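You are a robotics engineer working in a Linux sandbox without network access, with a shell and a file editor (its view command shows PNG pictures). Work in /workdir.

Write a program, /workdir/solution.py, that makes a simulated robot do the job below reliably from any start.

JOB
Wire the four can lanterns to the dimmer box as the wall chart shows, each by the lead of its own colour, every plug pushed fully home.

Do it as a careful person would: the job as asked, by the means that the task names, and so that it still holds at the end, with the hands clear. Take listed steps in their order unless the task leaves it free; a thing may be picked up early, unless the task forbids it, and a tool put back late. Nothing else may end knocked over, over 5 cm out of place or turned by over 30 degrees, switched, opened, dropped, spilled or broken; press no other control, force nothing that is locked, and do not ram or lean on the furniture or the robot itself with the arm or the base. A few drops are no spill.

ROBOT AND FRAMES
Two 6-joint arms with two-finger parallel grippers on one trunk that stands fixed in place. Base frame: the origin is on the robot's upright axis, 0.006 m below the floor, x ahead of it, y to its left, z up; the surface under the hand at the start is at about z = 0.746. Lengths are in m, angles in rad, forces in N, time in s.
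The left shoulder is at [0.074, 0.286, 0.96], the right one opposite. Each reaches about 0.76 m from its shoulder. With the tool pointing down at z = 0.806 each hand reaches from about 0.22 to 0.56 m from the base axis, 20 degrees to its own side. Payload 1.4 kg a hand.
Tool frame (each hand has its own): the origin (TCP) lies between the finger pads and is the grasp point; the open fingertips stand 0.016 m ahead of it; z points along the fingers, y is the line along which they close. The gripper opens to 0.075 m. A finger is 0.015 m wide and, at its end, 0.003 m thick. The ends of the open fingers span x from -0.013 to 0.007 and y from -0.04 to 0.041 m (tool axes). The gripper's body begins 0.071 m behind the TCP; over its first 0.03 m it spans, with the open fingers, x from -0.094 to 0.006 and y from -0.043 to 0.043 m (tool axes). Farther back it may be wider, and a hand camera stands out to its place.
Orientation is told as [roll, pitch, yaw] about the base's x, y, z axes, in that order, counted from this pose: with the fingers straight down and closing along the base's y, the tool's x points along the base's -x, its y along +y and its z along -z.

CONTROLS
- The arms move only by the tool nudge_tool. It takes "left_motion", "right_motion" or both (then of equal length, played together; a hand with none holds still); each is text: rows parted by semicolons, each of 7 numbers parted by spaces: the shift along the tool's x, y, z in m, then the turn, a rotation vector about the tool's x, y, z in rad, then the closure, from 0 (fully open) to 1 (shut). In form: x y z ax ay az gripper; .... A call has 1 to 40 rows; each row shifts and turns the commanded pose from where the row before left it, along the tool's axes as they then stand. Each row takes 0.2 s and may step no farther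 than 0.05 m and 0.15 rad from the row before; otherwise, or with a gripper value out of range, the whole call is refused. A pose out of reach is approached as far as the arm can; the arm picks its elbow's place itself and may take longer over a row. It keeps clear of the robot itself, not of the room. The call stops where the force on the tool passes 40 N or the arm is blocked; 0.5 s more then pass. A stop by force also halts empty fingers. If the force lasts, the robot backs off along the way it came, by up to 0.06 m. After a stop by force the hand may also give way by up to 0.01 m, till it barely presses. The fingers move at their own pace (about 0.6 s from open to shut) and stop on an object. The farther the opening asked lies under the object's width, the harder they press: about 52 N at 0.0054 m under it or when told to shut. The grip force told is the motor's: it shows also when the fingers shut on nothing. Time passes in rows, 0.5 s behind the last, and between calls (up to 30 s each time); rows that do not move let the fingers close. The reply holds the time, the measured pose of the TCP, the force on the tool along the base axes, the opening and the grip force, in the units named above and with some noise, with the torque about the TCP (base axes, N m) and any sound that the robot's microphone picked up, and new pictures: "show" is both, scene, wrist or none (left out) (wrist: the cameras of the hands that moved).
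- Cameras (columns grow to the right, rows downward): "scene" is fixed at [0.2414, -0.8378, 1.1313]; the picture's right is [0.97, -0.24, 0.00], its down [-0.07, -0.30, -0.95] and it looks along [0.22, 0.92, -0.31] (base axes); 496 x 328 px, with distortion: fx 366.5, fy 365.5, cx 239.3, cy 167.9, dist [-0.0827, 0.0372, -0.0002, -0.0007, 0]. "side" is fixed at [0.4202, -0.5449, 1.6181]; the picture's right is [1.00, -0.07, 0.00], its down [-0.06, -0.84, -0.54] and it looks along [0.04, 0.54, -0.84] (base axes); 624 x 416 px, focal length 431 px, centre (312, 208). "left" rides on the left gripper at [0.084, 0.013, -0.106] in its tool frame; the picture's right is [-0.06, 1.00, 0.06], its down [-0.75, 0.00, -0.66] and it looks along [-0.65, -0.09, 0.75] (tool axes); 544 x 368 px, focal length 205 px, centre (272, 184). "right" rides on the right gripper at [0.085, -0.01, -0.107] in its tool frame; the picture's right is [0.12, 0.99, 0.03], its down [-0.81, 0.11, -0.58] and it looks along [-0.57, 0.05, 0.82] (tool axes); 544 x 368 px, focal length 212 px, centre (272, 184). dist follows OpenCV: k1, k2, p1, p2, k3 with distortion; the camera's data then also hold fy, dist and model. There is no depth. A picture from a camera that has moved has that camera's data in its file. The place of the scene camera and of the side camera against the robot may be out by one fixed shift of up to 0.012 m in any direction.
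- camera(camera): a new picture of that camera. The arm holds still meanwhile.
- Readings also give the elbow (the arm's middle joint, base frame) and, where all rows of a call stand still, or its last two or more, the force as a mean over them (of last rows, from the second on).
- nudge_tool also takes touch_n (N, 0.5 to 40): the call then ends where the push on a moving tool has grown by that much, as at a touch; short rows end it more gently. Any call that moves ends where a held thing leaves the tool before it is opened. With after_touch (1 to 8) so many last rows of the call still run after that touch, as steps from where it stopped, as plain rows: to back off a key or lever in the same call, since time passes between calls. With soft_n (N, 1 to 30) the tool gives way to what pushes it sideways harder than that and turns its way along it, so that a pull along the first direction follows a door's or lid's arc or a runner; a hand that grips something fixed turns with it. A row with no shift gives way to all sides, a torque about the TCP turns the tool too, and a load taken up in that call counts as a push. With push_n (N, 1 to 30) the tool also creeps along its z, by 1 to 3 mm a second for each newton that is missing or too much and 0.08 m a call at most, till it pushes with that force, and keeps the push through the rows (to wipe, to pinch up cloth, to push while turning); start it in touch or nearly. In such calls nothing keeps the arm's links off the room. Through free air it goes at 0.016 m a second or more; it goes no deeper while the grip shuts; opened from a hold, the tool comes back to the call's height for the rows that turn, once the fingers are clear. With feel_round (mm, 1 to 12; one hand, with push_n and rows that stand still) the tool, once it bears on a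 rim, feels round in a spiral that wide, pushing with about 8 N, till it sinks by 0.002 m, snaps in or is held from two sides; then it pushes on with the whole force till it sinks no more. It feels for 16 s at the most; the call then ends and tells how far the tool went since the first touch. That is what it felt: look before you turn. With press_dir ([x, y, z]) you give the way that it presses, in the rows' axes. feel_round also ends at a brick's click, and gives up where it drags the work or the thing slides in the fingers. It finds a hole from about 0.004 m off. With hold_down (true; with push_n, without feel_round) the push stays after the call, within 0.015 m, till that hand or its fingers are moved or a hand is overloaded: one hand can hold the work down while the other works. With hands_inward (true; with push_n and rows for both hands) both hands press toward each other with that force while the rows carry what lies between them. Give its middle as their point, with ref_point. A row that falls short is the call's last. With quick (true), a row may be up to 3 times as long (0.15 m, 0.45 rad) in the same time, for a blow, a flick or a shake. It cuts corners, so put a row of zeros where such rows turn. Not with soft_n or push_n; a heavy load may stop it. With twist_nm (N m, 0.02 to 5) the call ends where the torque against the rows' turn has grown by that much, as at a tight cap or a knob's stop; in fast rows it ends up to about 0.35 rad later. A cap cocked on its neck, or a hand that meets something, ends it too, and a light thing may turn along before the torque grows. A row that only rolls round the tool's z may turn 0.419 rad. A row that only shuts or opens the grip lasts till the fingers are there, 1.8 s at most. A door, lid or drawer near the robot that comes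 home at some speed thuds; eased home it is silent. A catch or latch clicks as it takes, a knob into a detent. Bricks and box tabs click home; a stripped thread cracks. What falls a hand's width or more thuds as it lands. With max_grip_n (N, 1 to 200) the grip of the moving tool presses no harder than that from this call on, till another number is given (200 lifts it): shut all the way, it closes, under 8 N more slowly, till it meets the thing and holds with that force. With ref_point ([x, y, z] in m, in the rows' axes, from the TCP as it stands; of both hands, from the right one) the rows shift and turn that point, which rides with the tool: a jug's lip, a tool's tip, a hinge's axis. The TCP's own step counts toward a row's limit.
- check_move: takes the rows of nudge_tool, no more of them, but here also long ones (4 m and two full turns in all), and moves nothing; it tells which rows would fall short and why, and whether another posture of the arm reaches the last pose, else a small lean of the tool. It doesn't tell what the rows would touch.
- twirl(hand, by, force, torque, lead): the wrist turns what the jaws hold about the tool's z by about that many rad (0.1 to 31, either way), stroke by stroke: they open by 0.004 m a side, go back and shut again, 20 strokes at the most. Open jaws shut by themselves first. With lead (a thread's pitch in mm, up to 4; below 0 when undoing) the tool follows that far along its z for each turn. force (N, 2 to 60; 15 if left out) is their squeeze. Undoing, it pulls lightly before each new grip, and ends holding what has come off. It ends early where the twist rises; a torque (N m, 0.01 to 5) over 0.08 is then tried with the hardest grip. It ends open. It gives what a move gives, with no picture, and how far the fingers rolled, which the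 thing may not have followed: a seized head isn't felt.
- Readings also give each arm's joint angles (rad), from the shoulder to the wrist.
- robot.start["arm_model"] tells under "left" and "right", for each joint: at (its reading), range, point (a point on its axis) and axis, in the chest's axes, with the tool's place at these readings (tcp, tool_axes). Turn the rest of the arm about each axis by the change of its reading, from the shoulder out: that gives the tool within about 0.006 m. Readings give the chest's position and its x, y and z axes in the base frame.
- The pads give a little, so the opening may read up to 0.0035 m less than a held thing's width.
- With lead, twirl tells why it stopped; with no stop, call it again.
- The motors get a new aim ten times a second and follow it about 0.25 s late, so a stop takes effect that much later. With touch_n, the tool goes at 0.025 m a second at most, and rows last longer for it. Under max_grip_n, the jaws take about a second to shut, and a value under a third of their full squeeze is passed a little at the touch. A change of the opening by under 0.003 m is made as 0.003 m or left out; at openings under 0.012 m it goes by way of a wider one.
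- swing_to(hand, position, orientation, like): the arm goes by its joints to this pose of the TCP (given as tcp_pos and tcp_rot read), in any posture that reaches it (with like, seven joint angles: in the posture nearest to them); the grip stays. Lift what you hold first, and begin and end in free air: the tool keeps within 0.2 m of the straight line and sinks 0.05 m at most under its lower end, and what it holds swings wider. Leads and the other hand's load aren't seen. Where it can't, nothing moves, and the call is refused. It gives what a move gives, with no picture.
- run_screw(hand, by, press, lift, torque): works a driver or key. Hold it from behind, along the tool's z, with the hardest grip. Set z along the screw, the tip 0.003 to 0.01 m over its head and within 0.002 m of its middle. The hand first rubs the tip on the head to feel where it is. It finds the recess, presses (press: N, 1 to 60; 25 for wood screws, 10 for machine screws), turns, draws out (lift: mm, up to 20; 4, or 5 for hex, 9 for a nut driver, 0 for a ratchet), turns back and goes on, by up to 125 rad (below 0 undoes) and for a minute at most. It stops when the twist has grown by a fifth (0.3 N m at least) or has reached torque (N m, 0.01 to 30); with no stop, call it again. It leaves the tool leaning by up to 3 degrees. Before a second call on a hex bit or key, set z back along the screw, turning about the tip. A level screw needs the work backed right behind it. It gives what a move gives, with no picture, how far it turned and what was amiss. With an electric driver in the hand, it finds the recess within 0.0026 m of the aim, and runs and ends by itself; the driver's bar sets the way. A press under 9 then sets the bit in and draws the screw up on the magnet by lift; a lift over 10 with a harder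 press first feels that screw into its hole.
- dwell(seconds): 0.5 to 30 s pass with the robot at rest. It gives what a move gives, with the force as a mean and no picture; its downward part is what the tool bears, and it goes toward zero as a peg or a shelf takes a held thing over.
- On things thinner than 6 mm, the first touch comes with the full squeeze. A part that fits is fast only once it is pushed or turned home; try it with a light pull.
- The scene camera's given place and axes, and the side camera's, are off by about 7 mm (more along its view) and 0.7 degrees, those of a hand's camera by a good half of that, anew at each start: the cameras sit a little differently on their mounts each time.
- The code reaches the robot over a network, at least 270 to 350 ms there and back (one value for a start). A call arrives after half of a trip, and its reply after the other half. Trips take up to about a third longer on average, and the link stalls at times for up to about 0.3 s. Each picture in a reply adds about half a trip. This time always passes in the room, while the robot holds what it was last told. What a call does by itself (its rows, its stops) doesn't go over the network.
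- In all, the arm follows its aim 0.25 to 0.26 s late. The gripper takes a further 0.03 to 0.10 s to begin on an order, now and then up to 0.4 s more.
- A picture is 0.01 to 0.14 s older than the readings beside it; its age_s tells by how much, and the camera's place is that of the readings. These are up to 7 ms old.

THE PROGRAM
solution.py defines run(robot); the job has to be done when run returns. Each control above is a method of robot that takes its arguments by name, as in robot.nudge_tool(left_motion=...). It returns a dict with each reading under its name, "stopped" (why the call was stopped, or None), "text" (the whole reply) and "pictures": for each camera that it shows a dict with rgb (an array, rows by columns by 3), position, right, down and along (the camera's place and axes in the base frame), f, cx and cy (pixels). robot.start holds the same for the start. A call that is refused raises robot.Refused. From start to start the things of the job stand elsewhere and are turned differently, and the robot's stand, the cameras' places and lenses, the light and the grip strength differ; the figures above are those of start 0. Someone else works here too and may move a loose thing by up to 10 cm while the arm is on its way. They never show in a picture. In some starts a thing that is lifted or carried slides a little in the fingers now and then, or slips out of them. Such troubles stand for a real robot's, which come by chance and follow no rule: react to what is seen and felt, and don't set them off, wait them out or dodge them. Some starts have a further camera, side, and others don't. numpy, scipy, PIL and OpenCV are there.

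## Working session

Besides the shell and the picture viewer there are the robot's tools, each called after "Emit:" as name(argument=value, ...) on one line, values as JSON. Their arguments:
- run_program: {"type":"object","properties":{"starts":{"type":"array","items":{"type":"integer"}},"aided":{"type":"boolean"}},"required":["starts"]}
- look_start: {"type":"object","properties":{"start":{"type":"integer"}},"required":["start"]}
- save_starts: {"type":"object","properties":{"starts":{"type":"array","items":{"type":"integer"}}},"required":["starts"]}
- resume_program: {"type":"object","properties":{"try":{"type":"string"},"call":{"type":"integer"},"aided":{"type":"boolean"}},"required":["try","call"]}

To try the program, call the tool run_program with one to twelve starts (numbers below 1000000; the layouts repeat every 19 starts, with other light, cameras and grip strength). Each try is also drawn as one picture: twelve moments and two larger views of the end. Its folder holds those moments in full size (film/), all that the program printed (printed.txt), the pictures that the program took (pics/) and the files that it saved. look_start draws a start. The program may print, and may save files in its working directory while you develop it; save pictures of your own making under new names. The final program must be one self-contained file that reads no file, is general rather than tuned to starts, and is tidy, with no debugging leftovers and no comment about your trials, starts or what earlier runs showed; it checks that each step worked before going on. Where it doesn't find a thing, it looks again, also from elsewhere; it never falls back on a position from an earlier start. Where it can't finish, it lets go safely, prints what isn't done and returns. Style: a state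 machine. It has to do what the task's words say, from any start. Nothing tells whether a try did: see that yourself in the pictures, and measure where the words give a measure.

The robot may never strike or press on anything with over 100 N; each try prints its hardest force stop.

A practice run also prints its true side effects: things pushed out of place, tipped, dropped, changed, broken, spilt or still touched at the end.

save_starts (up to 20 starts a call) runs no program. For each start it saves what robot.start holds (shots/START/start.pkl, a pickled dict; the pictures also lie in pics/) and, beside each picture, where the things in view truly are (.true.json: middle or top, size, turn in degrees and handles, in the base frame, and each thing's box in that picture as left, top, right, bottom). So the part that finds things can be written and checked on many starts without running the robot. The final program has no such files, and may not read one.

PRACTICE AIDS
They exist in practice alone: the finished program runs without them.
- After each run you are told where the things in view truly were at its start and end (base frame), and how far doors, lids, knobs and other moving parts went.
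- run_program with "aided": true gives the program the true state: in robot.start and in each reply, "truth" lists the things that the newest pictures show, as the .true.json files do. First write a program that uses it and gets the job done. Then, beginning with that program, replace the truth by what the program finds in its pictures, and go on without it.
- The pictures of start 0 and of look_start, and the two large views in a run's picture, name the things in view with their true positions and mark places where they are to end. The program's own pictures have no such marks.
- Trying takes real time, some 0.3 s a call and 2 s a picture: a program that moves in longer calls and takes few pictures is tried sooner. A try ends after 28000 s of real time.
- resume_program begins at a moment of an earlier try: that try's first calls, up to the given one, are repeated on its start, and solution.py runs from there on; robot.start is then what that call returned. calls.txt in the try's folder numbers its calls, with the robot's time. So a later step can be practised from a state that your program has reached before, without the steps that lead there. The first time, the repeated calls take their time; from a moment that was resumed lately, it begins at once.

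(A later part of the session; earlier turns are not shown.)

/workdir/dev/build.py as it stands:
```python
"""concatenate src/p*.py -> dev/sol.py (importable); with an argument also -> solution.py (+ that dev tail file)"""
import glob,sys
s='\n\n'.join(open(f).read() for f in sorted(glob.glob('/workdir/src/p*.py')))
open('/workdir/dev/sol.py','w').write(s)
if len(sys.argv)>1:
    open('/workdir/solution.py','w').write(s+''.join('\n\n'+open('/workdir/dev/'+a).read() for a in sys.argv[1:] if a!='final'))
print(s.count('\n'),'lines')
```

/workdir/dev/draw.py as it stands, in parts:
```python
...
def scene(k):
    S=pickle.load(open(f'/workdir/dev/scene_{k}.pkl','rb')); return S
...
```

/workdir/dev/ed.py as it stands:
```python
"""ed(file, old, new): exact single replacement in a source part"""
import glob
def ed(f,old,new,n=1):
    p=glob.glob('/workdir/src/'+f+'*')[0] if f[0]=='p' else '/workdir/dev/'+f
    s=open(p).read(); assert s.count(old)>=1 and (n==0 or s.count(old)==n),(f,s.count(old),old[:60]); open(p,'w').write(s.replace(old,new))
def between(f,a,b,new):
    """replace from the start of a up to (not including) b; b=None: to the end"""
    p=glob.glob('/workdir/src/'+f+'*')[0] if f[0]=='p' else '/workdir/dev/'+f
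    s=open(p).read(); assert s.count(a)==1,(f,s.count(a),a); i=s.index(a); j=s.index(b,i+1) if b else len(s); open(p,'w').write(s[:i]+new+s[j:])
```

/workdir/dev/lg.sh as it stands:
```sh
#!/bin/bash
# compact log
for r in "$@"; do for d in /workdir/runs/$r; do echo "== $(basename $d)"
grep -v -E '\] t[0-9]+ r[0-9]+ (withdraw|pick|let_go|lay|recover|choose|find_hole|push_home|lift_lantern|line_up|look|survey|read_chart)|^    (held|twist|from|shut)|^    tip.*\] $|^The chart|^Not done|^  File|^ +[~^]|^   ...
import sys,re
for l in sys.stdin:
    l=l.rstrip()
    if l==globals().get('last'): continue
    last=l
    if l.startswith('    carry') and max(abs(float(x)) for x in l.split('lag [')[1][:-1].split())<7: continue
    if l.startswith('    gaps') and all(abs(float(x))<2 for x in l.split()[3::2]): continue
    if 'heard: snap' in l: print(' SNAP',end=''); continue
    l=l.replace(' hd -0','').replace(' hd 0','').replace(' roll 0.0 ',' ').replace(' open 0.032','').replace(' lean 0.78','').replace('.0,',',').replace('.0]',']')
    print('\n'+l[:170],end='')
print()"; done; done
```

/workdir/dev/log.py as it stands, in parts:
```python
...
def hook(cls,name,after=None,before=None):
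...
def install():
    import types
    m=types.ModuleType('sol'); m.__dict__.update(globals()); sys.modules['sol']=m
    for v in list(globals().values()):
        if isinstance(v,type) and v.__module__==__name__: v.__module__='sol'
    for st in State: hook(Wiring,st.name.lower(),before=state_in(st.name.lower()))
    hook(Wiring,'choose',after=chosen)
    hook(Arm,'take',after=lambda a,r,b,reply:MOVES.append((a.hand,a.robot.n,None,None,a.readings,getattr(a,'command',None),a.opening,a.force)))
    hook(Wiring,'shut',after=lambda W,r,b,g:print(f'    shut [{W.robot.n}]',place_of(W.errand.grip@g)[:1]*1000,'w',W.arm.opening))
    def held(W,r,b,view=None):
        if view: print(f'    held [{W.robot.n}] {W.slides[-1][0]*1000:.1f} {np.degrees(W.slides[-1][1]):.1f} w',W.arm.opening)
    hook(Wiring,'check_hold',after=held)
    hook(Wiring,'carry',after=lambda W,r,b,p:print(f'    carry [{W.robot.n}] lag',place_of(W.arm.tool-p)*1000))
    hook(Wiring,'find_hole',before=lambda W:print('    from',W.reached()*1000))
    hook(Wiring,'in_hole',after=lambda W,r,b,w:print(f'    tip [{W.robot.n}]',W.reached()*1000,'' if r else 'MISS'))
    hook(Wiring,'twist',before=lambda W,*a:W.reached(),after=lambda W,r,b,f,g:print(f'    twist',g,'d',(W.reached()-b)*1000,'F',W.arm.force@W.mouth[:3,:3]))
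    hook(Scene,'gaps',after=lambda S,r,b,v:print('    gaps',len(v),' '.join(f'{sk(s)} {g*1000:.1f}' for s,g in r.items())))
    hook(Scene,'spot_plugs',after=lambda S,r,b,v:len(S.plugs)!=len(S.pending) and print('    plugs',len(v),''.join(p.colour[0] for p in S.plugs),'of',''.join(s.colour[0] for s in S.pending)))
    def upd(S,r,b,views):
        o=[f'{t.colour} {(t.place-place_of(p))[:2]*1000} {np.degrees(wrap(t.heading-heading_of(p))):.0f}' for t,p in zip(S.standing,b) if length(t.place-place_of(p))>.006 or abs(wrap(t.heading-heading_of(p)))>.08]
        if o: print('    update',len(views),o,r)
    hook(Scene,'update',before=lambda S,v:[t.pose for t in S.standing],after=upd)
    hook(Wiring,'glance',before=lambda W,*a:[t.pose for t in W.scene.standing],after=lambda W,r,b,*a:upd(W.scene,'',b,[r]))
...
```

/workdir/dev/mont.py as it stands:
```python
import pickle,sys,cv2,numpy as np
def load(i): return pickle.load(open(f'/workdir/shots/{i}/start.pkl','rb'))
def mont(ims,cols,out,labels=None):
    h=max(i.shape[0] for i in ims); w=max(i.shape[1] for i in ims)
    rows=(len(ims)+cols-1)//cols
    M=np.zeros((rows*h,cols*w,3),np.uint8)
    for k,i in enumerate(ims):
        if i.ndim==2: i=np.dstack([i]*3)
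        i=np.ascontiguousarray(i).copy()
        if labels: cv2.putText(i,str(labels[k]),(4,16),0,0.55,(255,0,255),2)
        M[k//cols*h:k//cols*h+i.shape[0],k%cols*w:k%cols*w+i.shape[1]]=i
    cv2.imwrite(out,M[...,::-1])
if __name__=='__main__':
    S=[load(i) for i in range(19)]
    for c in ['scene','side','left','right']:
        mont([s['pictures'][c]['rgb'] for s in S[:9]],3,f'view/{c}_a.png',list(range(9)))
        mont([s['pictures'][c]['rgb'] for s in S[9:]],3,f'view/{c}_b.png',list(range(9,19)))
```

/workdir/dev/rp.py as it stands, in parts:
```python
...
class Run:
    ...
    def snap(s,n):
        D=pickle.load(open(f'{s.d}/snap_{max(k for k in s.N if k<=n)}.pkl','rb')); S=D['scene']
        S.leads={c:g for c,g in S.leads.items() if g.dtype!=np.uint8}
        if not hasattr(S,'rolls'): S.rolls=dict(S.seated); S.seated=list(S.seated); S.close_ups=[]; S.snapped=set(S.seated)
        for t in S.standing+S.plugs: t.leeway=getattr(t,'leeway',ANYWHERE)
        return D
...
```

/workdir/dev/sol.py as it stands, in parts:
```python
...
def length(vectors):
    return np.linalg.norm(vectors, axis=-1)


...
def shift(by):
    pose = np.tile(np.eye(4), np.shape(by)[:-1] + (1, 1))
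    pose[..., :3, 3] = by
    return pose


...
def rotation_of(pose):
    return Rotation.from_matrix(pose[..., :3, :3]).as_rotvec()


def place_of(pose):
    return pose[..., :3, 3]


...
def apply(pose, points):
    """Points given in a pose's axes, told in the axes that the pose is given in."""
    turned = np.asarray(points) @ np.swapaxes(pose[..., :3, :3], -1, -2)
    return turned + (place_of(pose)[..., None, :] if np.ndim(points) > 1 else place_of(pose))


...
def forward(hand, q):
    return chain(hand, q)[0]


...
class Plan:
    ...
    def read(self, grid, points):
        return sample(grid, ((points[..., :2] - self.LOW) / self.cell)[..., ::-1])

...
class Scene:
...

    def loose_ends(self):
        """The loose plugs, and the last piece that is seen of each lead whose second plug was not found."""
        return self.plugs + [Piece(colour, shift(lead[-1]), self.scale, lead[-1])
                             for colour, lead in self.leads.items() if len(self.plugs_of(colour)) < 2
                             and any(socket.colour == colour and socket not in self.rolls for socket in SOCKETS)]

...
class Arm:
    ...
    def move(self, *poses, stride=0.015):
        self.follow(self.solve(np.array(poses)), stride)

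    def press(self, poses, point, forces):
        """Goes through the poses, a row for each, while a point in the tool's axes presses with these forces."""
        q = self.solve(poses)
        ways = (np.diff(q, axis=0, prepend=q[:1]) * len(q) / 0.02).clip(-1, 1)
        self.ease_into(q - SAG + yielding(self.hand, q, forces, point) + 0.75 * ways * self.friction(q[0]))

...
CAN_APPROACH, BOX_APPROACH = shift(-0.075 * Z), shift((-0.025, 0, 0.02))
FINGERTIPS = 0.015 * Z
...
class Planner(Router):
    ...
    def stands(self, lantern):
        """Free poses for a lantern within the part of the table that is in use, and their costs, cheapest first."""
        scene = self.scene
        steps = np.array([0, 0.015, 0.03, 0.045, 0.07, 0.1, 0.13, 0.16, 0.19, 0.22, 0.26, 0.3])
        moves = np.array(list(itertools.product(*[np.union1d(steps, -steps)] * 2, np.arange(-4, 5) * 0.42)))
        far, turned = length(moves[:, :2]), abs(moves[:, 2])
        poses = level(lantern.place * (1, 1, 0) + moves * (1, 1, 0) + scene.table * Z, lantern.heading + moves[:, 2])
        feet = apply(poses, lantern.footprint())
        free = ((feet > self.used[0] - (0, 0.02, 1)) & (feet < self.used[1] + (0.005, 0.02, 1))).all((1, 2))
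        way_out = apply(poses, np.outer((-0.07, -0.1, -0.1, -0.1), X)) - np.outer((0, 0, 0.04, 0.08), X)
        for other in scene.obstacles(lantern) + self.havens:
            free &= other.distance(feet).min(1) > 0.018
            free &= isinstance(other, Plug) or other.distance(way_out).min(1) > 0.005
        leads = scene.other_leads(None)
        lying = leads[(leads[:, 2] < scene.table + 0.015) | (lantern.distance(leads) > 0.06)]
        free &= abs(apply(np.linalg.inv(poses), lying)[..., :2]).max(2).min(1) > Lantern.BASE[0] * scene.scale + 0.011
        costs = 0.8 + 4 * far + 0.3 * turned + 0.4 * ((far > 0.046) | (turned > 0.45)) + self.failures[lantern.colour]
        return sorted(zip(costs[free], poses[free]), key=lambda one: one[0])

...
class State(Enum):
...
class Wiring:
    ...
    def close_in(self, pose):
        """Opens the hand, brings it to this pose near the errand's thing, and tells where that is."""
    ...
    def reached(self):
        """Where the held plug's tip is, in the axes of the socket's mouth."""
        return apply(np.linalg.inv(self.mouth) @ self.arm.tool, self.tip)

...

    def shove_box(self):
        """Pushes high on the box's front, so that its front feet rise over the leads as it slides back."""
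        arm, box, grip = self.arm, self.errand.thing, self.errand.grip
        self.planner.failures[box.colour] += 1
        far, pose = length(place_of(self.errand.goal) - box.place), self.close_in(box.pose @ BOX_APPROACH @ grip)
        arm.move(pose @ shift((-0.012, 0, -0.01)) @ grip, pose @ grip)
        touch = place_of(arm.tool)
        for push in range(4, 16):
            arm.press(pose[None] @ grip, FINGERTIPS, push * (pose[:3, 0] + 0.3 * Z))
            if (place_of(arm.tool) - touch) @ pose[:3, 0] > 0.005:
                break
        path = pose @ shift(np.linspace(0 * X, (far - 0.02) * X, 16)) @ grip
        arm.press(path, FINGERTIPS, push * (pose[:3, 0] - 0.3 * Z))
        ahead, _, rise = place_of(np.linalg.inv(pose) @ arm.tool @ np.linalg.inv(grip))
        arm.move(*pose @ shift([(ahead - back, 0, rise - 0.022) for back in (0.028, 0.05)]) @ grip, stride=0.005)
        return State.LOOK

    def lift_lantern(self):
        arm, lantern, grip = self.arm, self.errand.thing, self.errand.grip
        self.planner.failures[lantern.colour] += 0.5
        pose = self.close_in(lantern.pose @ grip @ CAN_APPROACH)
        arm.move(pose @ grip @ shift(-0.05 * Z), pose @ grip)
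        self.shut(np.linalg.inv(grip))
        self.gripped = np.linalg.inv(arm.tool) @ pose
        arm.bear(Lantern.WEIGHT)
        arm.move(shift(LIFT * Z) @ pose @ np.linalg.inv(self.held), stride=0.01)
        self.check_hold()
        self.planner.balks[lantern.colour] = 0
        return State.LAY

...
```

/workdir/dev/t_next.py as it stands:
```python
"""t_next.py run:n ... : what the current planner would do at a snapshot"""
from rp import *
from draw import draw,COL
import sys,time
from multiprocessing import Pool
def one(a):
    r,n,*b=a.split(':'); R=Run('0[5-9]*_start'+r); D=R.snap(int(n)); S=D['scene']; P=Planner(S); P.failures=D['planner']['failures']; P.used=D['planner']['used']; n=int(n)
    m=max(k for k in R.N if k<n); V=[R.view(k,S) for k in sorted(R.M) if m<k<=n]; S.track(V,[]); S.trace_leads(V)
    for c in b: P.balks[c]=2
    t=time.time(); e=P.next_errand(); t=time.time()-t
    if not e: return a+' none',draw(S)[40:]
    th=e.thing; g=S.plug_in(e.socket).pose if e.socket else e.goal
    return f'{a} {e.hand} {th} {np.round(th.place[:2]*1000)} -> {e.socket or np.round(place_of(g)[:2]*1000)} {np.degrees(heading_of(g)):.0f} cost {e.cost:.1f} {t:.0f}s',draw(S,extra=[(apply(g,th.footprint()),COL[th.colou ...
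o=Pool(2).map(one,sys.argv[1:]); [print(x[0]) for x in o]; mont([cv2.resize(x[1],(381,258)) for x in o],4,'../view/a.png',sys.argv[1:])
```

```bash
cd /workdir/dev; bash lg.sh 055_start778 055_start763 055_start765 055_start772 | grep -v '^    gaps.*[^f]$' | cut -c1-150
```

```text
== 055_start778

 => 58 right green lantern [ 637 -158] 66 -> ([477, 142], 66) cost 12.05 lean 1.00 hd -60 open 0.075
    update 6 ['green [ 5.5 -5.7] 1'] True
 => 84 right red lantern [676 -34] 0 -> ([661, -334], 0) cost 4.68 lean 1.15 hd 45 open 0.075
    carry [92] lag [ 1.2  1.7 11.3]
 => 110 left dimmer box [ 509 -112] -11 -> ([565, -122], -11) cost -0.88 lean 0.88 open 0.075
[110] t292 r294 shove_box
    update 6 ['box [29.7 -5. ] -0'] False
 => 150 right dimmer box [ 539 -117] -11 -> ([592, -127], -11) cost -0.88 lean 0.88 open 0.075
[150] t408 r400 shove_box
    update 6 ['box [23.2 -6.3] 1'] False
 => 190 right red plug [398 -20] 2 -> rB cost 0.87 SNAP
    update 6 ['blue [ 0.1 -1.3] -6'] True
 => 236 right green plug [330 168] 81 -> gL cost 0.71 SNAP
    update 6 ['green [1.9 5.9] 0'] True
 => 285 left green plug [ 241 -265] -143 -> gB cost 0.71 open 0.021 skew [0.3 0.  0. ]
PICK: the fingers do not get astride the green plug
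    update 12 ['blue [-1.  -0.5] 9'] False
 => 322 left green plug [ 242 -266] -141 -> gB cost 1.21 open 0.021 skew [0.3 0.  0. ] SNAP
 => 374 right red plug [ 301 -393] -87 -> rL cost 1.23 roll 0.75 SNAP
    update 6 ['blue [-2.6 -2.5] -5'] True
 => 431 right blue plug [ 393 -286] -77 -> bL cost 1.30
    update 1 ['blue [-0.5 -0.5] 7'] SNAP
 => 482 right blue plug [382  66] 86 -> bB cost 3.06 SNAP
 => 530 right yellow piece [ 464 -228] -118 -> ([380, -140], -76) cost 3.46 lean 0.20 hd 180 open 0.021
    plugs 6 y of yy
    update 12 ['blue [0.3 0. ] 6'] True
    plugs 12 y of yy
 => 579 right yellow piece [ 399 -173] -48 -> ([340, -140], -36) cost 2.59 lean 0.20 open 0.021
 => 611 right yellow plug [ 383 -183] -29 -> yB cost 0.47 SNAP
    update 6 ['box [10.   0.6] 6'] True
 => 658 left green lantern [493 144] 67 -> ([448, 144], 67) cost 1.53 lean 0.80 hd -135 open 0.075
 => 684 left yellow plug [545 123] 77 -> ([520, 280], 105) cost 2.91 lean 0.20
    carry [694] lag [ -1.7 -10.4  -1.5]
 => 722 left yellow plug [510 252] 86 -> ([520, 380], 87) cost 3.10 lean 0.50 hd 180
LAY: something holds the left hand back
    update 12 ['blue [0.7 0.2] 9'] False
 => 775 left yellow plug [510 254] 88 -> ([520, 380], 90) cost 3.56 lean 0.50 hd 180
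LAY: something holds the left hand back
    update 6 ['box [-11.1  26.8] -27', 'blue [0.2 0.4] -8'] False
    update 12 ['blue [0.5 0.1] 12'] False
 => 831 left yellow plug [510 335] 87 -> yL cost 0.62 lean 0.70 open 0.034 skew [0.  0.  0.2] SNAP
    update 6 ['yellow [15.2  0.5] -6'] False
[897] t2302 r2449 finish
All four lanterns are wired.
== 055_start763

 => 58 right green lantern [ 447 -264] 22 -> ([462, -279], 22) cost 2.80 lean 0.80 hd -75 open 0.075
 => 84 right green plug [312 178] 54 -> gB cost 1.11 SNAP
 => 131 right blue plug [337 221] 111 -> bB cost 1.21 SNAP
 => 184 right green lantern [ 465 -282] 22 -> ([465, -312], 22) cost 5.89 lean 0.80 hd -75 open 0.075
 => 210 right yellow plug [374 106] 86 -> yL cost 1.18 SNAP
 => 258 right yellow plug [ 322 -368] -103 -> yB cost 0.47 SNAP
 => 307 right red plug [ 218 -310] -150 -> ([340, -340], -72) cost 2.53 lean 0.35 hd 180
 => 346 right red plug [ 343 -339] -72 -> rB cost 1.27 SNAP
 => 393 right red plug [311  89] 132 -> rL cost 1.11 lean 0.70 roll 0.75
LINE_UP: there is no free way for the right arm
 => 451 right red plug [317 224] 115 -> ([380, 240], 64) cost 1.87
 => 489 left red plug [382 229] 89 -> rL cost 0.68 open 0.034 skew [ 0.   0.  -0.2] SNAP
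 => 541 right green plug [ 193 -216] -43 -> ([300, -320], -35) cost 2.92 lean 0.35 open 0.021 skew [-0.3  0.   0. ]
 => 576 right green plug [ 307 -321] -33 -> gL cost 0.75 open 0.034 skew [ 0.   0.  -0.2] SNAP
 => 630 right blue piece [416 -67] -136 -> ([400, 60], -110) cost 5.05 lean 0.20 hd 180 open 0.021
LAY: something holds the right hand back
 => 678 left blue piece [429 -38] 17 -> ([340, 160], -93) cost 10.30 lean 0.10 hd 180
LAY: something holds the left hand back
    update 6 ['box [-7.4  5.1] -9'] False
 => 730 left blue piece [415 -14] -120 -> ([380, 100], -101) cost 4.38 lean 0.20
 => 766 left blue piece [384  30] -98 -> ([280, 40], -41) cost 3.03 lean 0.20 open 0.021
    carry [776] lag [ 27.1 -25.7   7.6]
    update 6 ['box [-10.3   4.8] -9'] False
 => 815 right blue plug [338 -52] -75 -> bL cost 0.82 lean 0.70 open 0.034 skew [0.  0.  0.4] SNAP
    update 6 ['blue [ 3.7 -5.7] 2'] True
[864] t2107 r2493 finish
All four lanterns are wired.
== 055_start765

 => 58 left red lantern [615 127] 46 -> ([600, 227], -27) cost 13.83 lean 0.80 hd -30 open 0.075
 => 84 right green lantern [ 664 -134] -54 -> ([679, -179], -6) cost 5.96 lean 1.15 hd 60 open 0.075
 => 110 left yellow lantern [469 177] 7 -> ([514, 132], -90) cost 3.46 lean 0.80 hd 30 open 0.075
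 => 136 left dimmer box [520 -23] 6 -> ([559, -19], 6) cost -0.88 lean 0.88 open 0.075
[136] t356 r347 shove_box
    update 6 ['box [14.3  2.6] -0'] False
 => 177 right yellow plug [ 522 -367] -29 -> yB cost 1.19 SNAP
 => 226 right yellow plug [417  24] 83 -> ([420, -20], 42) cost 1.21 lean 0.50
 => 260 left yellow plug [418 -19] 32 -> yL cost -0.70 roll 0.25 SNAP
    update 6 ['yellow [ 1.2 -6. ] 0'] True
 => 316 right green plug [250 205] 122 -> gB cost 1.06 SNAP
 => 365 right red plug [ 340 -319] -70 -> rB cost 1.17 SNAP
 => 411 right green plug [ 277 -228] -63 -> gL cost 1.44 SNAP
 => 461 right blue plug [ 493 -179] -84 -> bL cost 1.52 lean 0.70 open 0.034 skew [0.  0.  0.2] SNAP
    update 6 ['blue [2.8 7.5] -5'] True
    plugs 6 r of rb
 => 532 right blue plug [409  -9] 89 -> bB cost 0.69 open 0.021
    tip [552] [-4.1  0.1 -6.7] MISS
    tip [564] [-4.2  3.7 -5.2] MISS
    tip [575] [-7.4  3.4 -9.1] MISS
BACK_OFF: the blue plug does not find its socket
LAY: something holds the right hand back
 => 624 left blue plug [423   0] 52 -> bB cost 0.66 open 0.021
PICK: the blue plug is not held well
 => 678 right blue lantern [ 541 -258] 56 -> ([541, -213], 56) cost 0.98 lean 0.80 hd -90 open 0.075
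 => 704 right blue plug [428  -5] -123 -> ([300, 40], 137) cost 1.22 lean 0.50 hd 180 open 0.021 skew [0.3 0.  0. ]
PICK: the blue plug lies the other way round
    plugs 6 r of rb
 => 737 left blue plug [428  -3] 51 -> bB cost -0.11 open 0.021
LINE_UP: the blue plug is not held well
    carry [759] lag [ 2.5 -7.5 -2. ]
 => 802 left blue plug [401 111] 76 -> bB cost 0.40 open 0.034 skew [ 0.   0.  -0.2] SNAP
 => 852 left red plug [280 147] 113 -> ([380, 320], 66) cost 1.67 lean 0.20 hd 180
 => 892 left red plug [385 284] 96 -> rL cost 0.58 open 0.034 skew [ 0.   0.  -0.2] SNAP
[942] t2306 r3106 finish
All four lanterns are wired.
== 055_start772

 => 58 left yellow lantern [500  82] 9 -> ([500, 37], 9) cost 7.29 lean 0.80 hd -90 open 0.075
    update 6 ['yellow [-2.8 16.1] -5'] False
 => 98 right green lantern [ 500 -276] 11 -> ([530, -321], 11) cost 6.43 lean 0.80 hd -60 open 0.075
 => 124 right blue lantern [ 662 -317] 4 -> ([647, -347], 28) cost 2.36 lean 1.15 hd 30 open 0.075
    update 6 ['blue [ -6.1 -13.8] -1'] False
 => 164 right green plug [242 105] 74 -> gB cost 1.10 SNAP
 => 212 right green plug [ 218 -341] -88 -> gL cost 1.48 lean 0.70 SNAP
 => 263 right yellow plug [ 389 -233] -116 -> ([340, -440], -98) cost 2.04 lean 0.20 hd 180
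 => 304 right red plug [ 332 -383] -47 -> rB cost 1.35 open 0.021 SNAP
 => 352 right yellow plug [ 342 -444] -102 -> yB cost 1.43 roll -0.25 SNAP
 => 402 left yellow lantern [490  42] 2 -> ([520, 42], 2) cost 2.40 lean 0.80 hd -75 open 0.075
    update 6 ['yellow [-2.9 11.4] -0'] True
 => 428 left blue plug [371 290] 62 -> ([380, 240], 77) cost 2.94 lean 0.50
 => 463 right blue plug [372 267] 84 -> bB cost 3.14 lean 0.86 open 0.021 SNAP
 => 517 left blue piece [355 -75] -98 -> ([280, -60], -49) cost 2.60 lean 0.20 open 0.021
 => 553 left blue plug [ 334 -108] -78 -> ([500, 200], 28) cost 2.44 lean 0.50
 => 589 right yellow plug [431 -35] 31 -> yL cost -0.00 SNAP
    update 6 ['yellow [7.6 0.8] 0'] True
 => 637 right blue plug [494 185] 36 -> bL cost 0.81 roll 0.25
LINE_UP: something holds the right hand back
    carry [649] lag [-2.9 -2.7 -9.2]
 => 692 right blue plug [481 196] 42 -> bL cost 0.89 roll 0.25 SNAP
    update 6 ['yellow [ -3.5 -20.1] 36', 'blue [13.4  8.7] 1'] False
 => 765 right green lantern [ 523 -323] 11 -> ([523, -293], 11) cost 1.45 lean 0.80 hd -60 open 0.075
    update 6 ['green [-7.3  2.8] -2'] True
 => 791 right green lantern [ 513 -297] 9 -> ([528, -297], 9) cost 1.88 lean 0.80 hd -60 open 0.075
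 => 817 right red plug [303  43] 64 -> ([400, 200], 41) cost 1.69 lean 0.50
 => 860 right green lantern [ 518 -299] 8 -> ([533, -299], 8) cost 2.38 lean 0.80 hd -60 open 0.075
 => 886 right green lantern [ 525 -300] 8 -> ([525, -300], -16) cost 2.96 lean 0.80 hd -30 open 0.075
    update 6 ['green [-5.5  3.2] 1'] True
 => 912 left red plug [403 186] 74 -> rL cost 0.64 open 0.034 skew [ 0.   0.  -0.2] SNAP
[958] t2325 r2548 finish
All four lanterns are wired.
```

```bash
cd /workdir/dev; cat t_lift.py; python3 t_lift.py '055_*' | head -60
```

```text
"""true error of lantern moves in the axes of the grip's heading"""
from rp import *
import re,sys
O=[]
for d in sorted(glob.glob('/workdir/runs/'+sys.argv[1])):
    T=pickle.load(open(d+'/truth.pkl','rb')); txt=open(d+'/out.txt').read(); mv=pickle.load(open(d+'/moves.pkl','rb'))
    for m in re.finditer(r'=> (\d+) (\w+) (\w+) lantern \[ *(-?\d+) +(-?\d+)\] (-?\d+) -> \(\[(\S+), (\S+)\], (-?\d+)\) cost \S+ lean (\S+) hd (-?\d+)',txt):
        n=int(m[1]); x,y,h,gx,gy,gh,lean,hd=map(float,m.groups()[3:])
        f=lambda ks:[t for k in ks for t in T[k] or [] if t['name'].startswith(m[3]+' can')]
        a,b=f([k for k in sorted(T) if k<=n+3]),f([k for k in sorted(T) if k>n+8])
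        if not(a and b): continue
        e=(np.subtract(b[0]['centre'],a[-1]['centre'])[:2]*1000-(gx-x,gy-y))@(1,1j)*np.exp(-1j*np.radians(gh+hd))
        w=[round(q[6]*1000,1) for q in mv if n+4<q[1]<=n+10]
        O.append((lean,e.real,f'{d[-3:]} {n} {m[2][0]} lean {lean} far {np.hypot(gx-x,gy-y):.0f} err {e.real:.0f} {e.imag:.0f} yaw {(b[0]["yaw"]-a[-1]["yaw"]-gh+h+180)%360-180:.0f} w {w[0]} {w[3]}'))
O.sort(); print(' | '.join(o[2] for o in O))
766 90 l lean 0.8 far 42 err -12 -1 yaw -2 w 65.1 65.1 | 766 130 l lean 0.8 far 15 err -12 4 yaw 1 w 65.1 65.1 | 770 347 r lean 0.8 far 42 err -10 -2 yaw -3 w 65.2 65.2 | 764 1046 l lean 0.8 far 15 err -10 18 yaw 0 w 59.9 59.9 | 764 1006 l lean 0.8 far 34 err -10 16 yaw 0 w 60.2 60.2 | 772 402 l lean 0.8 far 30 err -9 -12 yaw -1 w 63.2 63.2 | 770 70 l lean 0.8 far 42 err -7 4 yaw 1 w 63.0 63.0 | 764 201 l lean 0.8 far 21 err -7 19 yaw -2 w 59.7 59.7 | 772 765 r lean 0.8 far 30 err -5 -10 yaw -2 w 65.3 65.3 | 772 791 r lean 0.8 far 15 err -5 -9 yaw -1 w 65.3 65.3 | 772 860 r lean 0.8 far 15 err -4 -6 yaw -2 w 65.3 65.3 | 762 463 l lean 0.8 far 42 err -4 1 yaw 1 w 60.0 60.0 | 772 58 l lean 0.8 far 45 err -4 -7 yaw -6 w 65.3 64.9 | 776 58 r lean 0.8 far 34 err -4 -10 yaw 0 w 65.5 65.5 | 775 58 r lean 0.8 far 0 err -3 -2 yaw -25 w 62.6 0.0 | 772 98 r lean 0.8 far 54 err -3 -5 yaw -1 w 65.3 65.3 | 772 886 r lean 0.8 far 0 err -3 -7 yaw 2 w 65.3 65.3 | 762 84 r lean 0.8 far 0 err -2 -9 yaw 1 w 60.0 60.0 | 764 908 r lean 0.8 far 34 err -2 -3 yaw 2 w 59.9 59.7 | 764 743 r lean 0.8 far 30 err -2 -1 yaw 0 w 61.8 61.8 | 762 58 l lean 0.8 far 42 err -2 -2 yaw 0 w 61.6 61.6 | 764 1086 l lean 0.8 far 30 err -2 15 yaw -1 w 59.1 59.1 | 768 58 l lean 0.8 far 30 err -2 2 yaw 0 w 61.2 61.2 | 778 658 l lean 0.8 far 45 err -2 -1 yaw -1 w 59.0 59.0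 | 765 678 r lean 0.8 far 45 err 1 -3 yaw -1 w 62.6 62.6 | 775 98 r lean 0.8 far 0 err 1 -0 yaw -2 w 62.6 62.6 | 775 124 r lean 0.8 far 15 err 2 -1 yaw 0 w 62.6 62.6 | 767 327 r lean 0.8 far 311 err 2 2 yaw 1 w 59.0 59.0 | 767 58 l lean 0.8 far 42 err 3 1 yaw 1 w 59.2 59.2 | 763 184 r lean 0.8 far 30 err 3 0 yaw 0 w 58.9 58.9 | 763 58 r lean 0.8 far 21 err 4 -0 yaw -1 w 58.9 58.9 | 764 83 l lean 0.8 far 100 err 4 2 yaw 0 w 59.1 59.1 | 765 110 l lean 0.8 far 64 err 9 -7 yaw 0 w 62.6 62.6 | 765 58 l lean 0.8 far 101 err 14 -1 yaw -1 w 62.6 62.6 | 764 161 l lean 1.0 far 34 err -8 9 yaw -2 w 60.2 59.7 | 766 64 r lean 1.0 far 122 err -3 -15 yaw -1 w 65.1 65.1 | 764 57 r lean 1.0 far 327 err 4 15 yaw 0 w 59.9 59.7 | 778 58 r lean 1.0 far 340 err 9 -6 yaw 1 w 60.8 60.8 | 772 124 r lean 1.15 far 34 err -0 4 yaw 1 w 65.3 65.3 | 765 84 r lean 1.15 far 47 err -0 2 yaw 0 w 62.6 62.6 | 778 84 r lean 1.15 far 300 err 4 -2 yaw 1 w 59.0 59.0
```

```bash
cd /workdir/dev; python3 - <<'P'
from rp import *
for name,n in (('055_start764',1006),('055_start764',1086),('055_start772',791),('055_start772',402),('055_start766',90),('055_start765',58)):
    R=Run(name); S=R.snap(n)['scene']; e=R.snap(n+14)['errand']; T0=None; L=S.lanterns[e.thing.colour].pose; print(name,n,'goal',(place_of(e.goal-L))*1000)
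    for m in R.mv:
        if n+3<=m[1]<=n+12 and m[0]==e.hand:
            T=forward(m[0],m[4]+S.offsets[m[0]])
            if T0 is None and m[6]<.07: T0=T; print('   shut moved',place_of(T-Tp)*1000,np.degrees(rotation_of(T@np.linalg.inv(Tp))),'vs plan',np.degrees(rotation_of(T@np.linalg.inv(L@e.grip))))
            Tp=T
            if T0 is not None and m[1]<n+12:
                D=T@np.linalg.inv(T0); print('  ',m[1],'tcp',place_of(T-T0)*1000,'base',place_of(D@L-L)*1000,'rot',np.degrees(rotation_of(D)),m[6],m[7])
P
```

```text
055_start764 1006 goal [-30.   15.    0.5]
   shut moved [ 4.9 -0.8 -1.5] [ 0.  -1.2  0.2] vs plan [-1.  -0.2  0.7]
   1011 tcp [0. 0. 0.] base [0. 0. 0.] rot [-0.  0.  0.] 0.0602 [0.5 1.7 1.6]
   1012 tcp [ 1.6 -0.6  1.9] base [ 2.4 -1.5  1.9] rot [-0.4 -0.4  0.1] 0.0602 [ 0.2  0.  -9.5]
   1013 tcp [ 0.8  0.7 41.1] base [ 2.6 -0.5 41.2] rot [-0.5 -0.8  0.1] 0.0602 [ -0.4   0.4 -11.5]
   1014 tcp [-14.5  24.8  32.2] base [-13.7  27.2  32.4] rot [ 1.  -0.3 -0.6] 0.0602 [ 5.8 -1.5 -8.6]
   1015 tcp [-12.1  19.4   1.1] base [-10.7  19.2   1.2] rot [-0.1 -0.6 -0.1] 0.0602 [0.8 1.7 1.2]
   1016 tcp [-12.9  19.8   1.2] base [-12.   19.8   1.3] rot [-0.  -0.4  0. ] 0.0602 [0.8 0.1 0.4]
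   1017 tcp [-12.9  19.7   1.2] base [-12.   19.7   1.3] rot [-0.  -0.4  0. ] 0.0751 [ 0.6 -0.7  0. ]
055_start764 1086 goal [-30.    0.    0.3]
   shut moved [ 5.  -0.1  0.1] [ 0.2 -1.2  0.5] vs plan [-0.6 -0.4  0.3]
   1091 tcp [0. 0. 0.] base [-0.  0.  0.] rot [-0. -0. -0.] 0.0591 [ 1.2 -0.2  1.6]
   1092 tcp [ 1.8 -0.2  1.3] base [ 2.8 -0.7  1.3] rot [-0.2 -0.4  0.1] 0.0591 [ -2.7   0.3 -10. ]
   1093 tcp [ 1.1 -0.4 40.8] base [ 2.8 -1.4 40.8] rot [-0.4 -0.7 -0. ] 0.0591 [  0.2   0.2 -12.2]
   1094 tcp [-15.2   9.   35. ] base [-11.4   8.5  35.2] rot [-0.2 -1.5 -0.2] 0.0591 [ 5.  -1.9 -9.5]
   1095 tcp [-15.    7.2   0.7] base [-11.6   5.4   0.8] rot [-0.7 -1.4 -0.2] 0.0591 [-1.3  0.1 -0.7]
   1096 tcp [-16.5   6.8   0.5] base [-13.8   5.2   0.6] rot [-0.6 -1.1 -0.3] 0.0591 [ 1.   1.  -0.7]
   1097 tcp [-16.8   6.5   0.5] base [-14.1   4.9   0.6] rot [-0.6 -1.1 -0.3] 0.0751 [ 0.  -0.2  0. ]
055_start772 791 goal [15.   0.   0.1]
   shut moved [-0.3  0.6 -1.7] [ 0.  -0.1  0.1] vs plan [-0.3  1.   1.9]
   796 tcp [0. 0. 0.] base [-0. -0.  0.] rot [ 0. -0. -0.] 0.0653 [-1.8 -0.1  2.2]
   797 tcp [1.1 0.1 3. ] base [2.3 0.  3. ] rot [-0.  -0.5 -0. ] 0.0653 [-1.8  0.6 -7.5]
   798 tcp [-2.5  1.4 32.2] base [-5.   2.4 32.1] rot [0.4 1.  0.2] 0.0653 [  0.1   0.2 -14.4]
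   799 tcp [12.3 -2.2 30.8] base [10.  -0.3 30.7] rot [ 0.8  0.9 -1.7] 0.0653 [ -6.7  -2.1 -12. ]
   800 tcp [14.2 -2.2  3.9] base [13.  -6.1  4. ] rot [-1.6  0.5 -1.1] 0.0653 [-1.   2.5 -0.8]
   801 tcp [13.4 -1.6  2.9] base [11.6 -5.5  3. ] rot [-1.6  0.7 -0.9] 0.0649 [-2.5  0.6 -0.3]
   802 tcp [12.5 -2.2  2.9] base [10.3 -6.7  3. ] rot [-1.8  0.9 -0.8] 0.0751 [1.2 1.1 0.7]
055_start772 402 goal [30.   0.   0.3]
   shut moved [ 0.1 -0.2  0. ] [-0.   0.   0.2] vs plan [-0.8 -0.1  1.1]
   407 tcp [0. 0. 0.] base [-0.  0.  0.] rot [-0. -0.  0.] 0.0632 [-5.6  2.4 -0.2]
   408 tcp [1.1 0.2 2.4] base [ 1.8 -0.6  2.5] rot [-0.3 -0.3  0. ] 0.0632 [-2.7  0.7 -8.7]
   409 tcp [-4.7  1.8 34.8] base [-7.7  3.5 34.8] rot [0.7 1.2 0.1] 0.0632 [ -0.6   0.7 -13.6]
   410 tcp [25.8  0.1 30. ] base [22.8  4.3 30. ] rot [ 1.6  1.2 -1.1] 0.0632 [ -9.    2.7 -11.8]
   411 tcp [24.9 -6.1  5.2] base [20.2 -7.   5.3] rot [-0.4  1.8 -1. ] 0.0632 [1.8 2.8 0.8]
   412 tcp [24.6 -5.8  4.4] base [19.6 -6.9  4.5] rot [-0.4  1.9 -0.8] 0.0632 [1.7 1.  1.3]
   413 tcp [24.7 -5.1  4. ] base [19.4 -6.3  4.1] rot [-0.5  2.1 -0.8] 0.0751 [-0.4 -0.5  0.5]
055_start766 90 goal [ 30. -30.  -0.]
   shut moved [ 2.  -1.2  0.8] [ 0.2 -0.3  0. ] vs plan [-0.8 -0.5  1.3]
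   95 tcp [0. 0. 0.] base [ 0. -0.  0.] rot [-0.  0. -0.] 0.0651 [-4.4 -1.3 -0.1]
   96 tcp [1.1 0.2 2.4] base [2.1 0.2 2.4] rot [-0.  -0.4 -0.1] 0.0651 [-2.  -0.6 -7.4]
   97 tcp [-3.7 -0.4 35.3] base [-5.6 -0.2 35.3] rot [0.1 0.7 0.1] 0.0651 [ -0.2  -0.6 -14.2]
   98 tcp [ 27.8 -27.6  34. ] base [ 23.7 -27.3  34.1] rot [ 0.7  1.1 23.1] 0.0651 [  9.4   0.9 -10.2]
   99 tcp [ 32.5 -27.9   5.6] base [ 32.2 -29.2   5.6] rot [-0.2 -0.2 22.4] 0.0651 [-0.6  0.4 -2.5]
   100 tcp [ 31.5 -29.5   4.2] base [ 30.6 -31.1   4.1] rot [-0.3  0.1 22.3] 0.0651 [-0.3  1.1  1. ]
   101 tcp [ 31.  -29.5   3.7] base [ 29.6 -31.6   3.7] rot [-0.4  0.3 22.3] 0.0749 [ 0.6  0.6 -1.5]
055_start765 58 goal [-15.  100.    0.7]
   shut moved [1.4 3.2 0.1] [0.4 0.1 0.2] vs plan [0.3 0.5 0. ]
   63 tcp [0. 0. 0.] base [-0. -0.  0.] rot [-0. -0. -0.] 0.0626 [-5.7  2.4  0.2]
   64 tcp [1.3 0.  4.5] base [ 2.3 -0.4  4.6] rot [-0.2 -0.4  0.1] 0.0626 [-2.7  0.7 -7.5]
   65 tcp [-2.2  1.1 44.4] base [-2.   1.2 44.4] rot [ 0.  -0.1  0.2] 0.0626 [  0.4  -0.4 -13.4]
   66 tcp [-17.8  97.1  38.9] base [-22.1 100.8  39. ] rot [ -0.7   0.6 -71.5] 0.0626 [10.7 -0.4 -7.8]
   67 tcp [-13.8  89.6   5.8] base [-15.4  90.4   5.8] rot [ -1.   -1.2 -73.2] 0.0626 [ 0.8 -0.4 -4.5]
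   68 tcp [-13.7  89.    3.4] base [-14.9  89.9   3.4] rot [ -0.9  -1.4 -73.2] 0.0626 [-4.4 -1.8 -3.1]
   69 tcp [-15.6  89.4   3. ] base [-17.9  90.4   3. ] rot [ -1.2  -0.9 -73.1] 0.0748 [-4.2 -0.3 -1.5]
```

```bash
cd /workdir/dev; python3 - <<'P'
from ed import *
ed('p6',"""        costs = 0.8 + 4 * far + 0.3 * turned + 0.4 * ((far > 0.046) | (turned > 0.45)) + self.failures[lantern.colour]
""","""        costs = (0.9 + 4 * abs(far - 0.03) + 0.3 * turned + 0.4 * ((far > 0.046) | (turned > 0.45))
                 + 1.5 * (scene.leads_behind(place_of(poses)) - scene.leads_behind(lantern.place)).clip(0)
                 + self.failures[lantern.colour])
""")
ed('p4',"""    def loose_ends(self):""","""    def leads_behind(self, places):
        \"\"\"How many leads pass behind each of these places.\"\"\"
        return np.sum([((abs(lead[:, 1] - places[..., 1:2]) < 0.02) & (lead[:, 0] > places[..., :1])).any(-1)
                       for lead in self.leads.values()], 0)

    def loose_ends(self):""")
P
python3 build.py; grep -A6 "shove_box" ../runs/05[125]*/out.txt | grep -v "gaps\|look\|choose\|^--" | grep "update 6\|=> .*box" | cut -c9-130; python3 - <<'P'
from rp import *
import re
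for name in ('055_start764','055_start778'):
  R=Run(name)
  for n in re.findall(r'\[(\d+)\] t\d+ r\d+ shove_box',open(R.d+'/out.txt').read()):
    n=int(n); S=R.snap(n)['scene']; D=R.snap(n+25); e=D['errand']; B=S.box.pose; print(name,n,'goal',length(place_of(e.goal-B))*1000)
    for m in R.mv:
        if n+3<=m[1]<=min(k for k in R.N if k>n) and m[0]==e.hand:
            f=lambda q:apply(np.linalg.inv(B)@forward(m[0],q+S.offsets[m[0]]),FINGERTIPS)*1000
            print('  ',m[1],f(m[4]).round(),f(m[5]).round(),(m[7]@B[:3,:3]).round())
P
```

```text
2307 lines
051_start384/out.txt-    update 6 ['box [33.7 -6.5] 1'] False
051_start384/out.txt- => 121 right dimmer box [ 568 -108] -8 -> ([619.0, -115.0], -8) cost -0.88 lean 0.88 hd -0 roll 0.0 
051_start384/out.txt-    update 6 ['box [19.1 -3.2] 0'] False
051_start384/out.txt- => 161 right dimmer box [ 588 -111] -8 -> ([631.0, -118.0], -8) cost -0.88 lean 0.88 hd -0 roll 0.0 
051_start385/out.txt-    update 6 ['box [18.4  2.8] 1'] False
051_start398/out.txt-    update 6 ['box [40.9 -7.7] -0'] False
052_start571/out.txt-    update 6 ['box [20.1 -4.7] -1'] False
052_start574/out.txt-    update 6 ['box [23.1 -4.7] 1'] False
052_start574/out.txt- => 121 right dimmer box [ 558 -106] -8 -> ([608.0, -114.0], -8) cost -0.88 lean 0.88 hd -0 roll 0.0 
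052_start574/out.txt-    update 6 ['box [18.6 -3.3] -0'] False
052_start574/out.txt- => 161 right dimmer box [ 577 -109] -8 -> ([627.0, -117.0], -8) cost -0.88 lean 0.88 hd -0 roll 0.0 
052_start574/out.txt-    update 6 ['box [21.3 -3.3] -0'] False
052_start588/out.txt-    update 6 ['box [35.  -3.9] -0'] False
055_start764/out.txt-    update 6 ['box [25.8 -5.7] 1'] False
055_start764/out.txt-    update 6 ['box [ 8.3 -1.8] 2'] False
055_start764/out.txt-    update 6 ['box [13.4 -3.6] 2'] False
055_start765/out.txt-    update 6 ['box [14.3  2.6] -0'] False
055_start778/out.txt-    update 6 ['box [29.7 -5. ] -0'] False
055_start778/out.txt- => 150 right dimmer box [ 539 -117] -11 -> ([592.0, -127.0], -11) cost -0.88 lean 0.88 hd -0 roll 0.
055_start778/out.txt-    update 6 ['box [23.2 -6.3] 1'] False
055_start764 123 goal 66.46488372470127
   127 [-44.   4.  60.] [-39.   7.  72.] [-1. -1. -2.]
   128 [-43.   3.  61.] [-23.   6.  81.] [-4. -1. -1.]
   129 [-39.   4.  64.] [-19.   6.  87.] [-4. -1. -0.]
   130 [-39.   4.  64.] [-14.   6.  92.] [-5. -1. -2.]
   131 [-39.   5.  64.] [-9.  6. 98.] [-5. -2. -1.]
   132 [-12.  -4.  44.] [25. -3. 68.] [-12.  -4.   2.]
   133 [-63.   5.  18.] [-63.   7.  30.] [ 4.  3. -4.]
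055_start764 241 goal 54.80425524520622
   245 [-45.   4.  55.] [-43.   3.  50.] [-4. -2.  1.]
   246 [-42.   4.  57.] [-22.   6.  83.] [-3.  0. -2.]
   247 [-39.   5.  60.] [-18.   6.  89.] [-4.  0. -2.]
   248 [-31.  -3.  38.] [ 8. -2. 63.] [-13.  -4.   1.]
   249 [-85.   5.  11.] [-83.   8.  23.] [ 3.  2. -3.]
055_start764 277 goal 55.58576542444305
   281 [-45.   3.  55.] [-43.   2.  50.] [-4. -3.  1.]
   282 [-43.   4.  58.] [-22.   5.  84.] [-3. -0. -2.]
   283 [-40.   4.  60.] [-17.   5.  90.] [-5. -0. -2.]
   284 [-40.   4.  60.] [-12.   5.  96.] [-4.  1. -2.]
   285 [-39.   5.  60.] [ -8.   5. 103.] [-4.  1. -2.]
   286 [-24.  -3.  42.] [15. -4. 68.] [-12.  -4.   0.]
   287 [-76.   4.  15.] [-75.   7.  28.] [ 4.  3. -3.]
055_start778 110 goal 57.070922559941565
   114 [-49.  -4.  59.] [-46.  -2.  51.] [-6.  4.  2.]
   115 [-48.  -3.  61.] [-24.  -5.  90.] [-3. -0. -1.]
   116 [-47.  -3.  61.] [-19.  -4.  97.] [-5.  1. -2.]
   117 [-47.  -3.  62.] [-14.  -4. 103.] [-4. -2. -2.]
   118 [-46.  -2.  62.] [ -9.  -3. 110.] [-5. -3. -2.]
   119 [-46.  -2.  62.] [ -4.  -2. 117.] [-5. -4. -1.]
   120 [-41.  -4.  66.] [  1.  -1. 124.] [-6. -2. -2.]
   121 [-15.   5.  50.] [20. 12. 72.] [-13.   5.   1.]
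   122 [-66.  -4.  25.] [-64.  -9.  42.] [ 5. -4. -3.]
055_start778 150 goal 54.04726403682986
   154 [-49.   3.  60.] [-41.   7.  75.] [-1. -0. -2.]
   155 [-48.   2.  60.] [-25.   6.  84.] [-4. -1. -1.]
   156 [-47.   1.  61.] [-20.   6.  90.] [-6. -1. -2.]
   157 [-47.   1.  61.] [-16.   6.  96.] [-6. -0. -1.]
   158 [-47.   1.  61.] [-11.   6. 102.] [-8. -2. -1.]
   159 [-46.   1.  61.] [ -6.   6. 108.] [-9. -1. -2.]
   160 [-36.   7.  72.] [ -2.   6. 114.] [-7. -1. -2.]
   161 [-9. -0. 64.] [17. -6. 76.] [-11.  -3.   3.]
   162 [-57.   4.  41.] [-56.   6.  53.] [ 4.  4. -3.]
```

```bash
cd /workdir/dev; python3 - <<'P'
from ed import *
between('p7',"    def shove_box(self):","    def lift_lantern(self):",'''    def shove_box(self):
        """Pushes high on the box's front, so that its front feet rise over the leads as it slides back."""
        def lean_on(force):
            arm.press(pose[None] @ grip, FINGERTIPS, force * (pose[:3, 0] + 0.3 * Z))
            return apply(arm.tool - pose @ grip, FINGERTIPS) @ pose[:3, 0]

        arm, box, grip = self.arm, self.errand.thing, self.errand.grip
        self.planner.failures[box.colour] += 1
        far, pose = length(place_of(self.errand.goal) - box.place), self.close_in(box.pose @ BOX_APPROACH @ grip)
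        arm.move(pose @ shift((-0.012, 0, -0.01)) @ grip, pose @ grip)
        pose = pose @ shift(lean_on(5) * X)
        for push in range(6, 16):
            if lean_on(push) > 0.005:
                break
        path = pose @ shift(np.linspace(0 * X, (far - 0.02) * X, 16)) @ grip
        arm.press(path, FINGERTIPS, push * (pose[:3, 0] - 0.3 * Z))
        ahead, _, rise = place_of(np.linalg.inv(pose) @ arm.tool @ np.linalg.inv(grip)).clip(-0.012)
        arm.move(*pose @ shift([(ahead - back, 0, rise - 0.022) for back in (0.028, 0.05)]) @ grip, stride=0.005)
        return State.LOOK

''')
ed('log.py',"hook(Wiring,'find_hole',before=lambda W:print('    from',W.reached()*1000))","hook(Wiring,'find_face',before=lambda W:print('    from',W.reached()*1000))\n    hook(Wiring,'sway',after=lambda W,r,b,h,f:print('    sway',len(h),f,r*1000))")
ed('t_line.py',"r\\d+ find_hole'","r\\d+ find_(hole|face)'")
P
grep -n "def apply" -A4 ../src/p1*; cat lg.sh; cd ..; python3 dev/build.py log.py; cd dev; python3 t_next.py 055_start764:57 055_start765:58 055_start778:58 055_start772:58 2>&1 | tail
```

```text
71:def apply(pose, points):
72-    """Points given in a pose's axes, told in the axes that the pose is given in."""
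73-    turned = np.asarray(points) @ np.swapaxes(pose[..., :3, :3], -1, -2)
74-    return turned + (place_of(pose)[..., None, :] if np.ndim(points) > 1 else place_of(pose))
75-
#!/bin/bash
# compact log
for r in "$@"; do for d in /workdir/runs/$r; do echo "== $(basename $d)"
grep -v -E '\] t[0-9]+ r[0-9]+ (withdraw|pick|let_go|lay|recover|choose|find_hole|push_home|lift_lantern|line_up|look|survey|read_chart)|^    (held|twist|from|shut)|^    tip.*\] $|^The chart|^Not done|^  File|^ +[~^]|^    (try:|def |state =|r=f)|stops so far|\] t[0-9]+ r[0-9]+ (lower|back_off)|! [0-9]+ stopped' $d/out.txt | python3 -c "
import sys,re
for l in sys.stdin:
    l=l.rstrip()
    if l==globals().get('last'): continue
    last=l
    if l.startswith('    carry') and max(abs(float(x)) for x in l.split('lag [')[1][:-1].split())<7: continue
    if l.startswith('    gaps') and all(abs(float(x))<2 for x in l.split()[3::2]): continue
    if 'heard: snap' in l: print(' SNAP',end=''); continue
    l=l.replace(' hd -0','').replace(' hd 0','').replace(' roll 0.0 ',' ').replace(' open 0.032','').replace(' lean 0.78','').replace('.0,',',').replace('.0]',']')
    print('\n'+l[:170],end='')
print()"; done; done
2310 lines

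Traceback (most recent call last):
  File "/workdir/dev/t_next.py", line 14, in <module>
    o=Pool(2).map(one,sys.argv[1:]); [print(x[0]) for x in o]; mont([cv2.resize(x[1],(381,258)) for x in o],4,'../view/a.png',sys.argv[1:])
IndexError: list index out of range
```

```bash
cd /workdir/dev; cat t_next.py; sed -i 's/(withdraw|pick|/(find_face|withdraw|pick|/; s/(held|twist|from|shut)/(held|twist|from|shut|sway 8|sway 24 2)/' lg.sh
```

```text
"""t_next.py run:n ... : what the current planner would do at a snapshot"""
from rp import *
from draw import draw,COL
import sys,time
from multiprocessing import Pool
def one(a):
    r,n,*b=a.split(':'); R=Run('0[5-9]*_start'+r); D=R.snap(int(n)); S=D['scene']; P=Planner(S); P.failures=D['planner']['failures']; P.used=D['planner']['used']; n=int(n)
    m=max(k for k in R.N if k<n); V=[R.view(k,S) for k in sorted(R.M) if m<k<=n]; S.track(V,[]); S.trace_leads(V)
    for c in b: P.balks[c]=2
    t=time.time(); e=P.next_errand(); t=time.time()-t
    if not e: return a+' none',draw(S)[40:]
    th=e.thing; g=S.plug_in(e.socket).pose if e.socket else e.goal
    return f'{a} {e.hand} {th} {np.round(th.place[:2]*1000)} -> {e.socket or np.round(place_of(g)[:2]*1000)} {np.degrees(heading_of(g)):.0f} cost {e.cost:.1f} {t:.0f}s',draw(S,extra=[(apply(g,th.footprint()),COL[th.colour]),(np.linspace(th.place,place_of(g),15),(0,0,0))])[40:]
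o=Pool(2).map(one,sys.argv[1:]); [print(x[0]) for x in o]; mont([cv2.resize(x[1],(381,258)) for x in o],4,'../view/a.png',sys.argv[1:])
```

```bash
cd /workdir/dev; python3 t_next.py 764:57 765:58 778:58 772:58 2>&1 | tail -5; cp -r ../src ../src_061
```

```text
764:57 right yellow lantern [686. -85.] -> [386.  45.] 89 cost 12.0 2s
765:58 left red lantern [614. 127.] -> [614. 197.] -27 cost 13.8 3s
778:58 right green lantern [ 637. -159.] -> [477. 141.] 66 cost 12.0 3s
772:58 left yellow lantern [500.  83.] -> [500.  38.] 9 cost 7.3 6s
```

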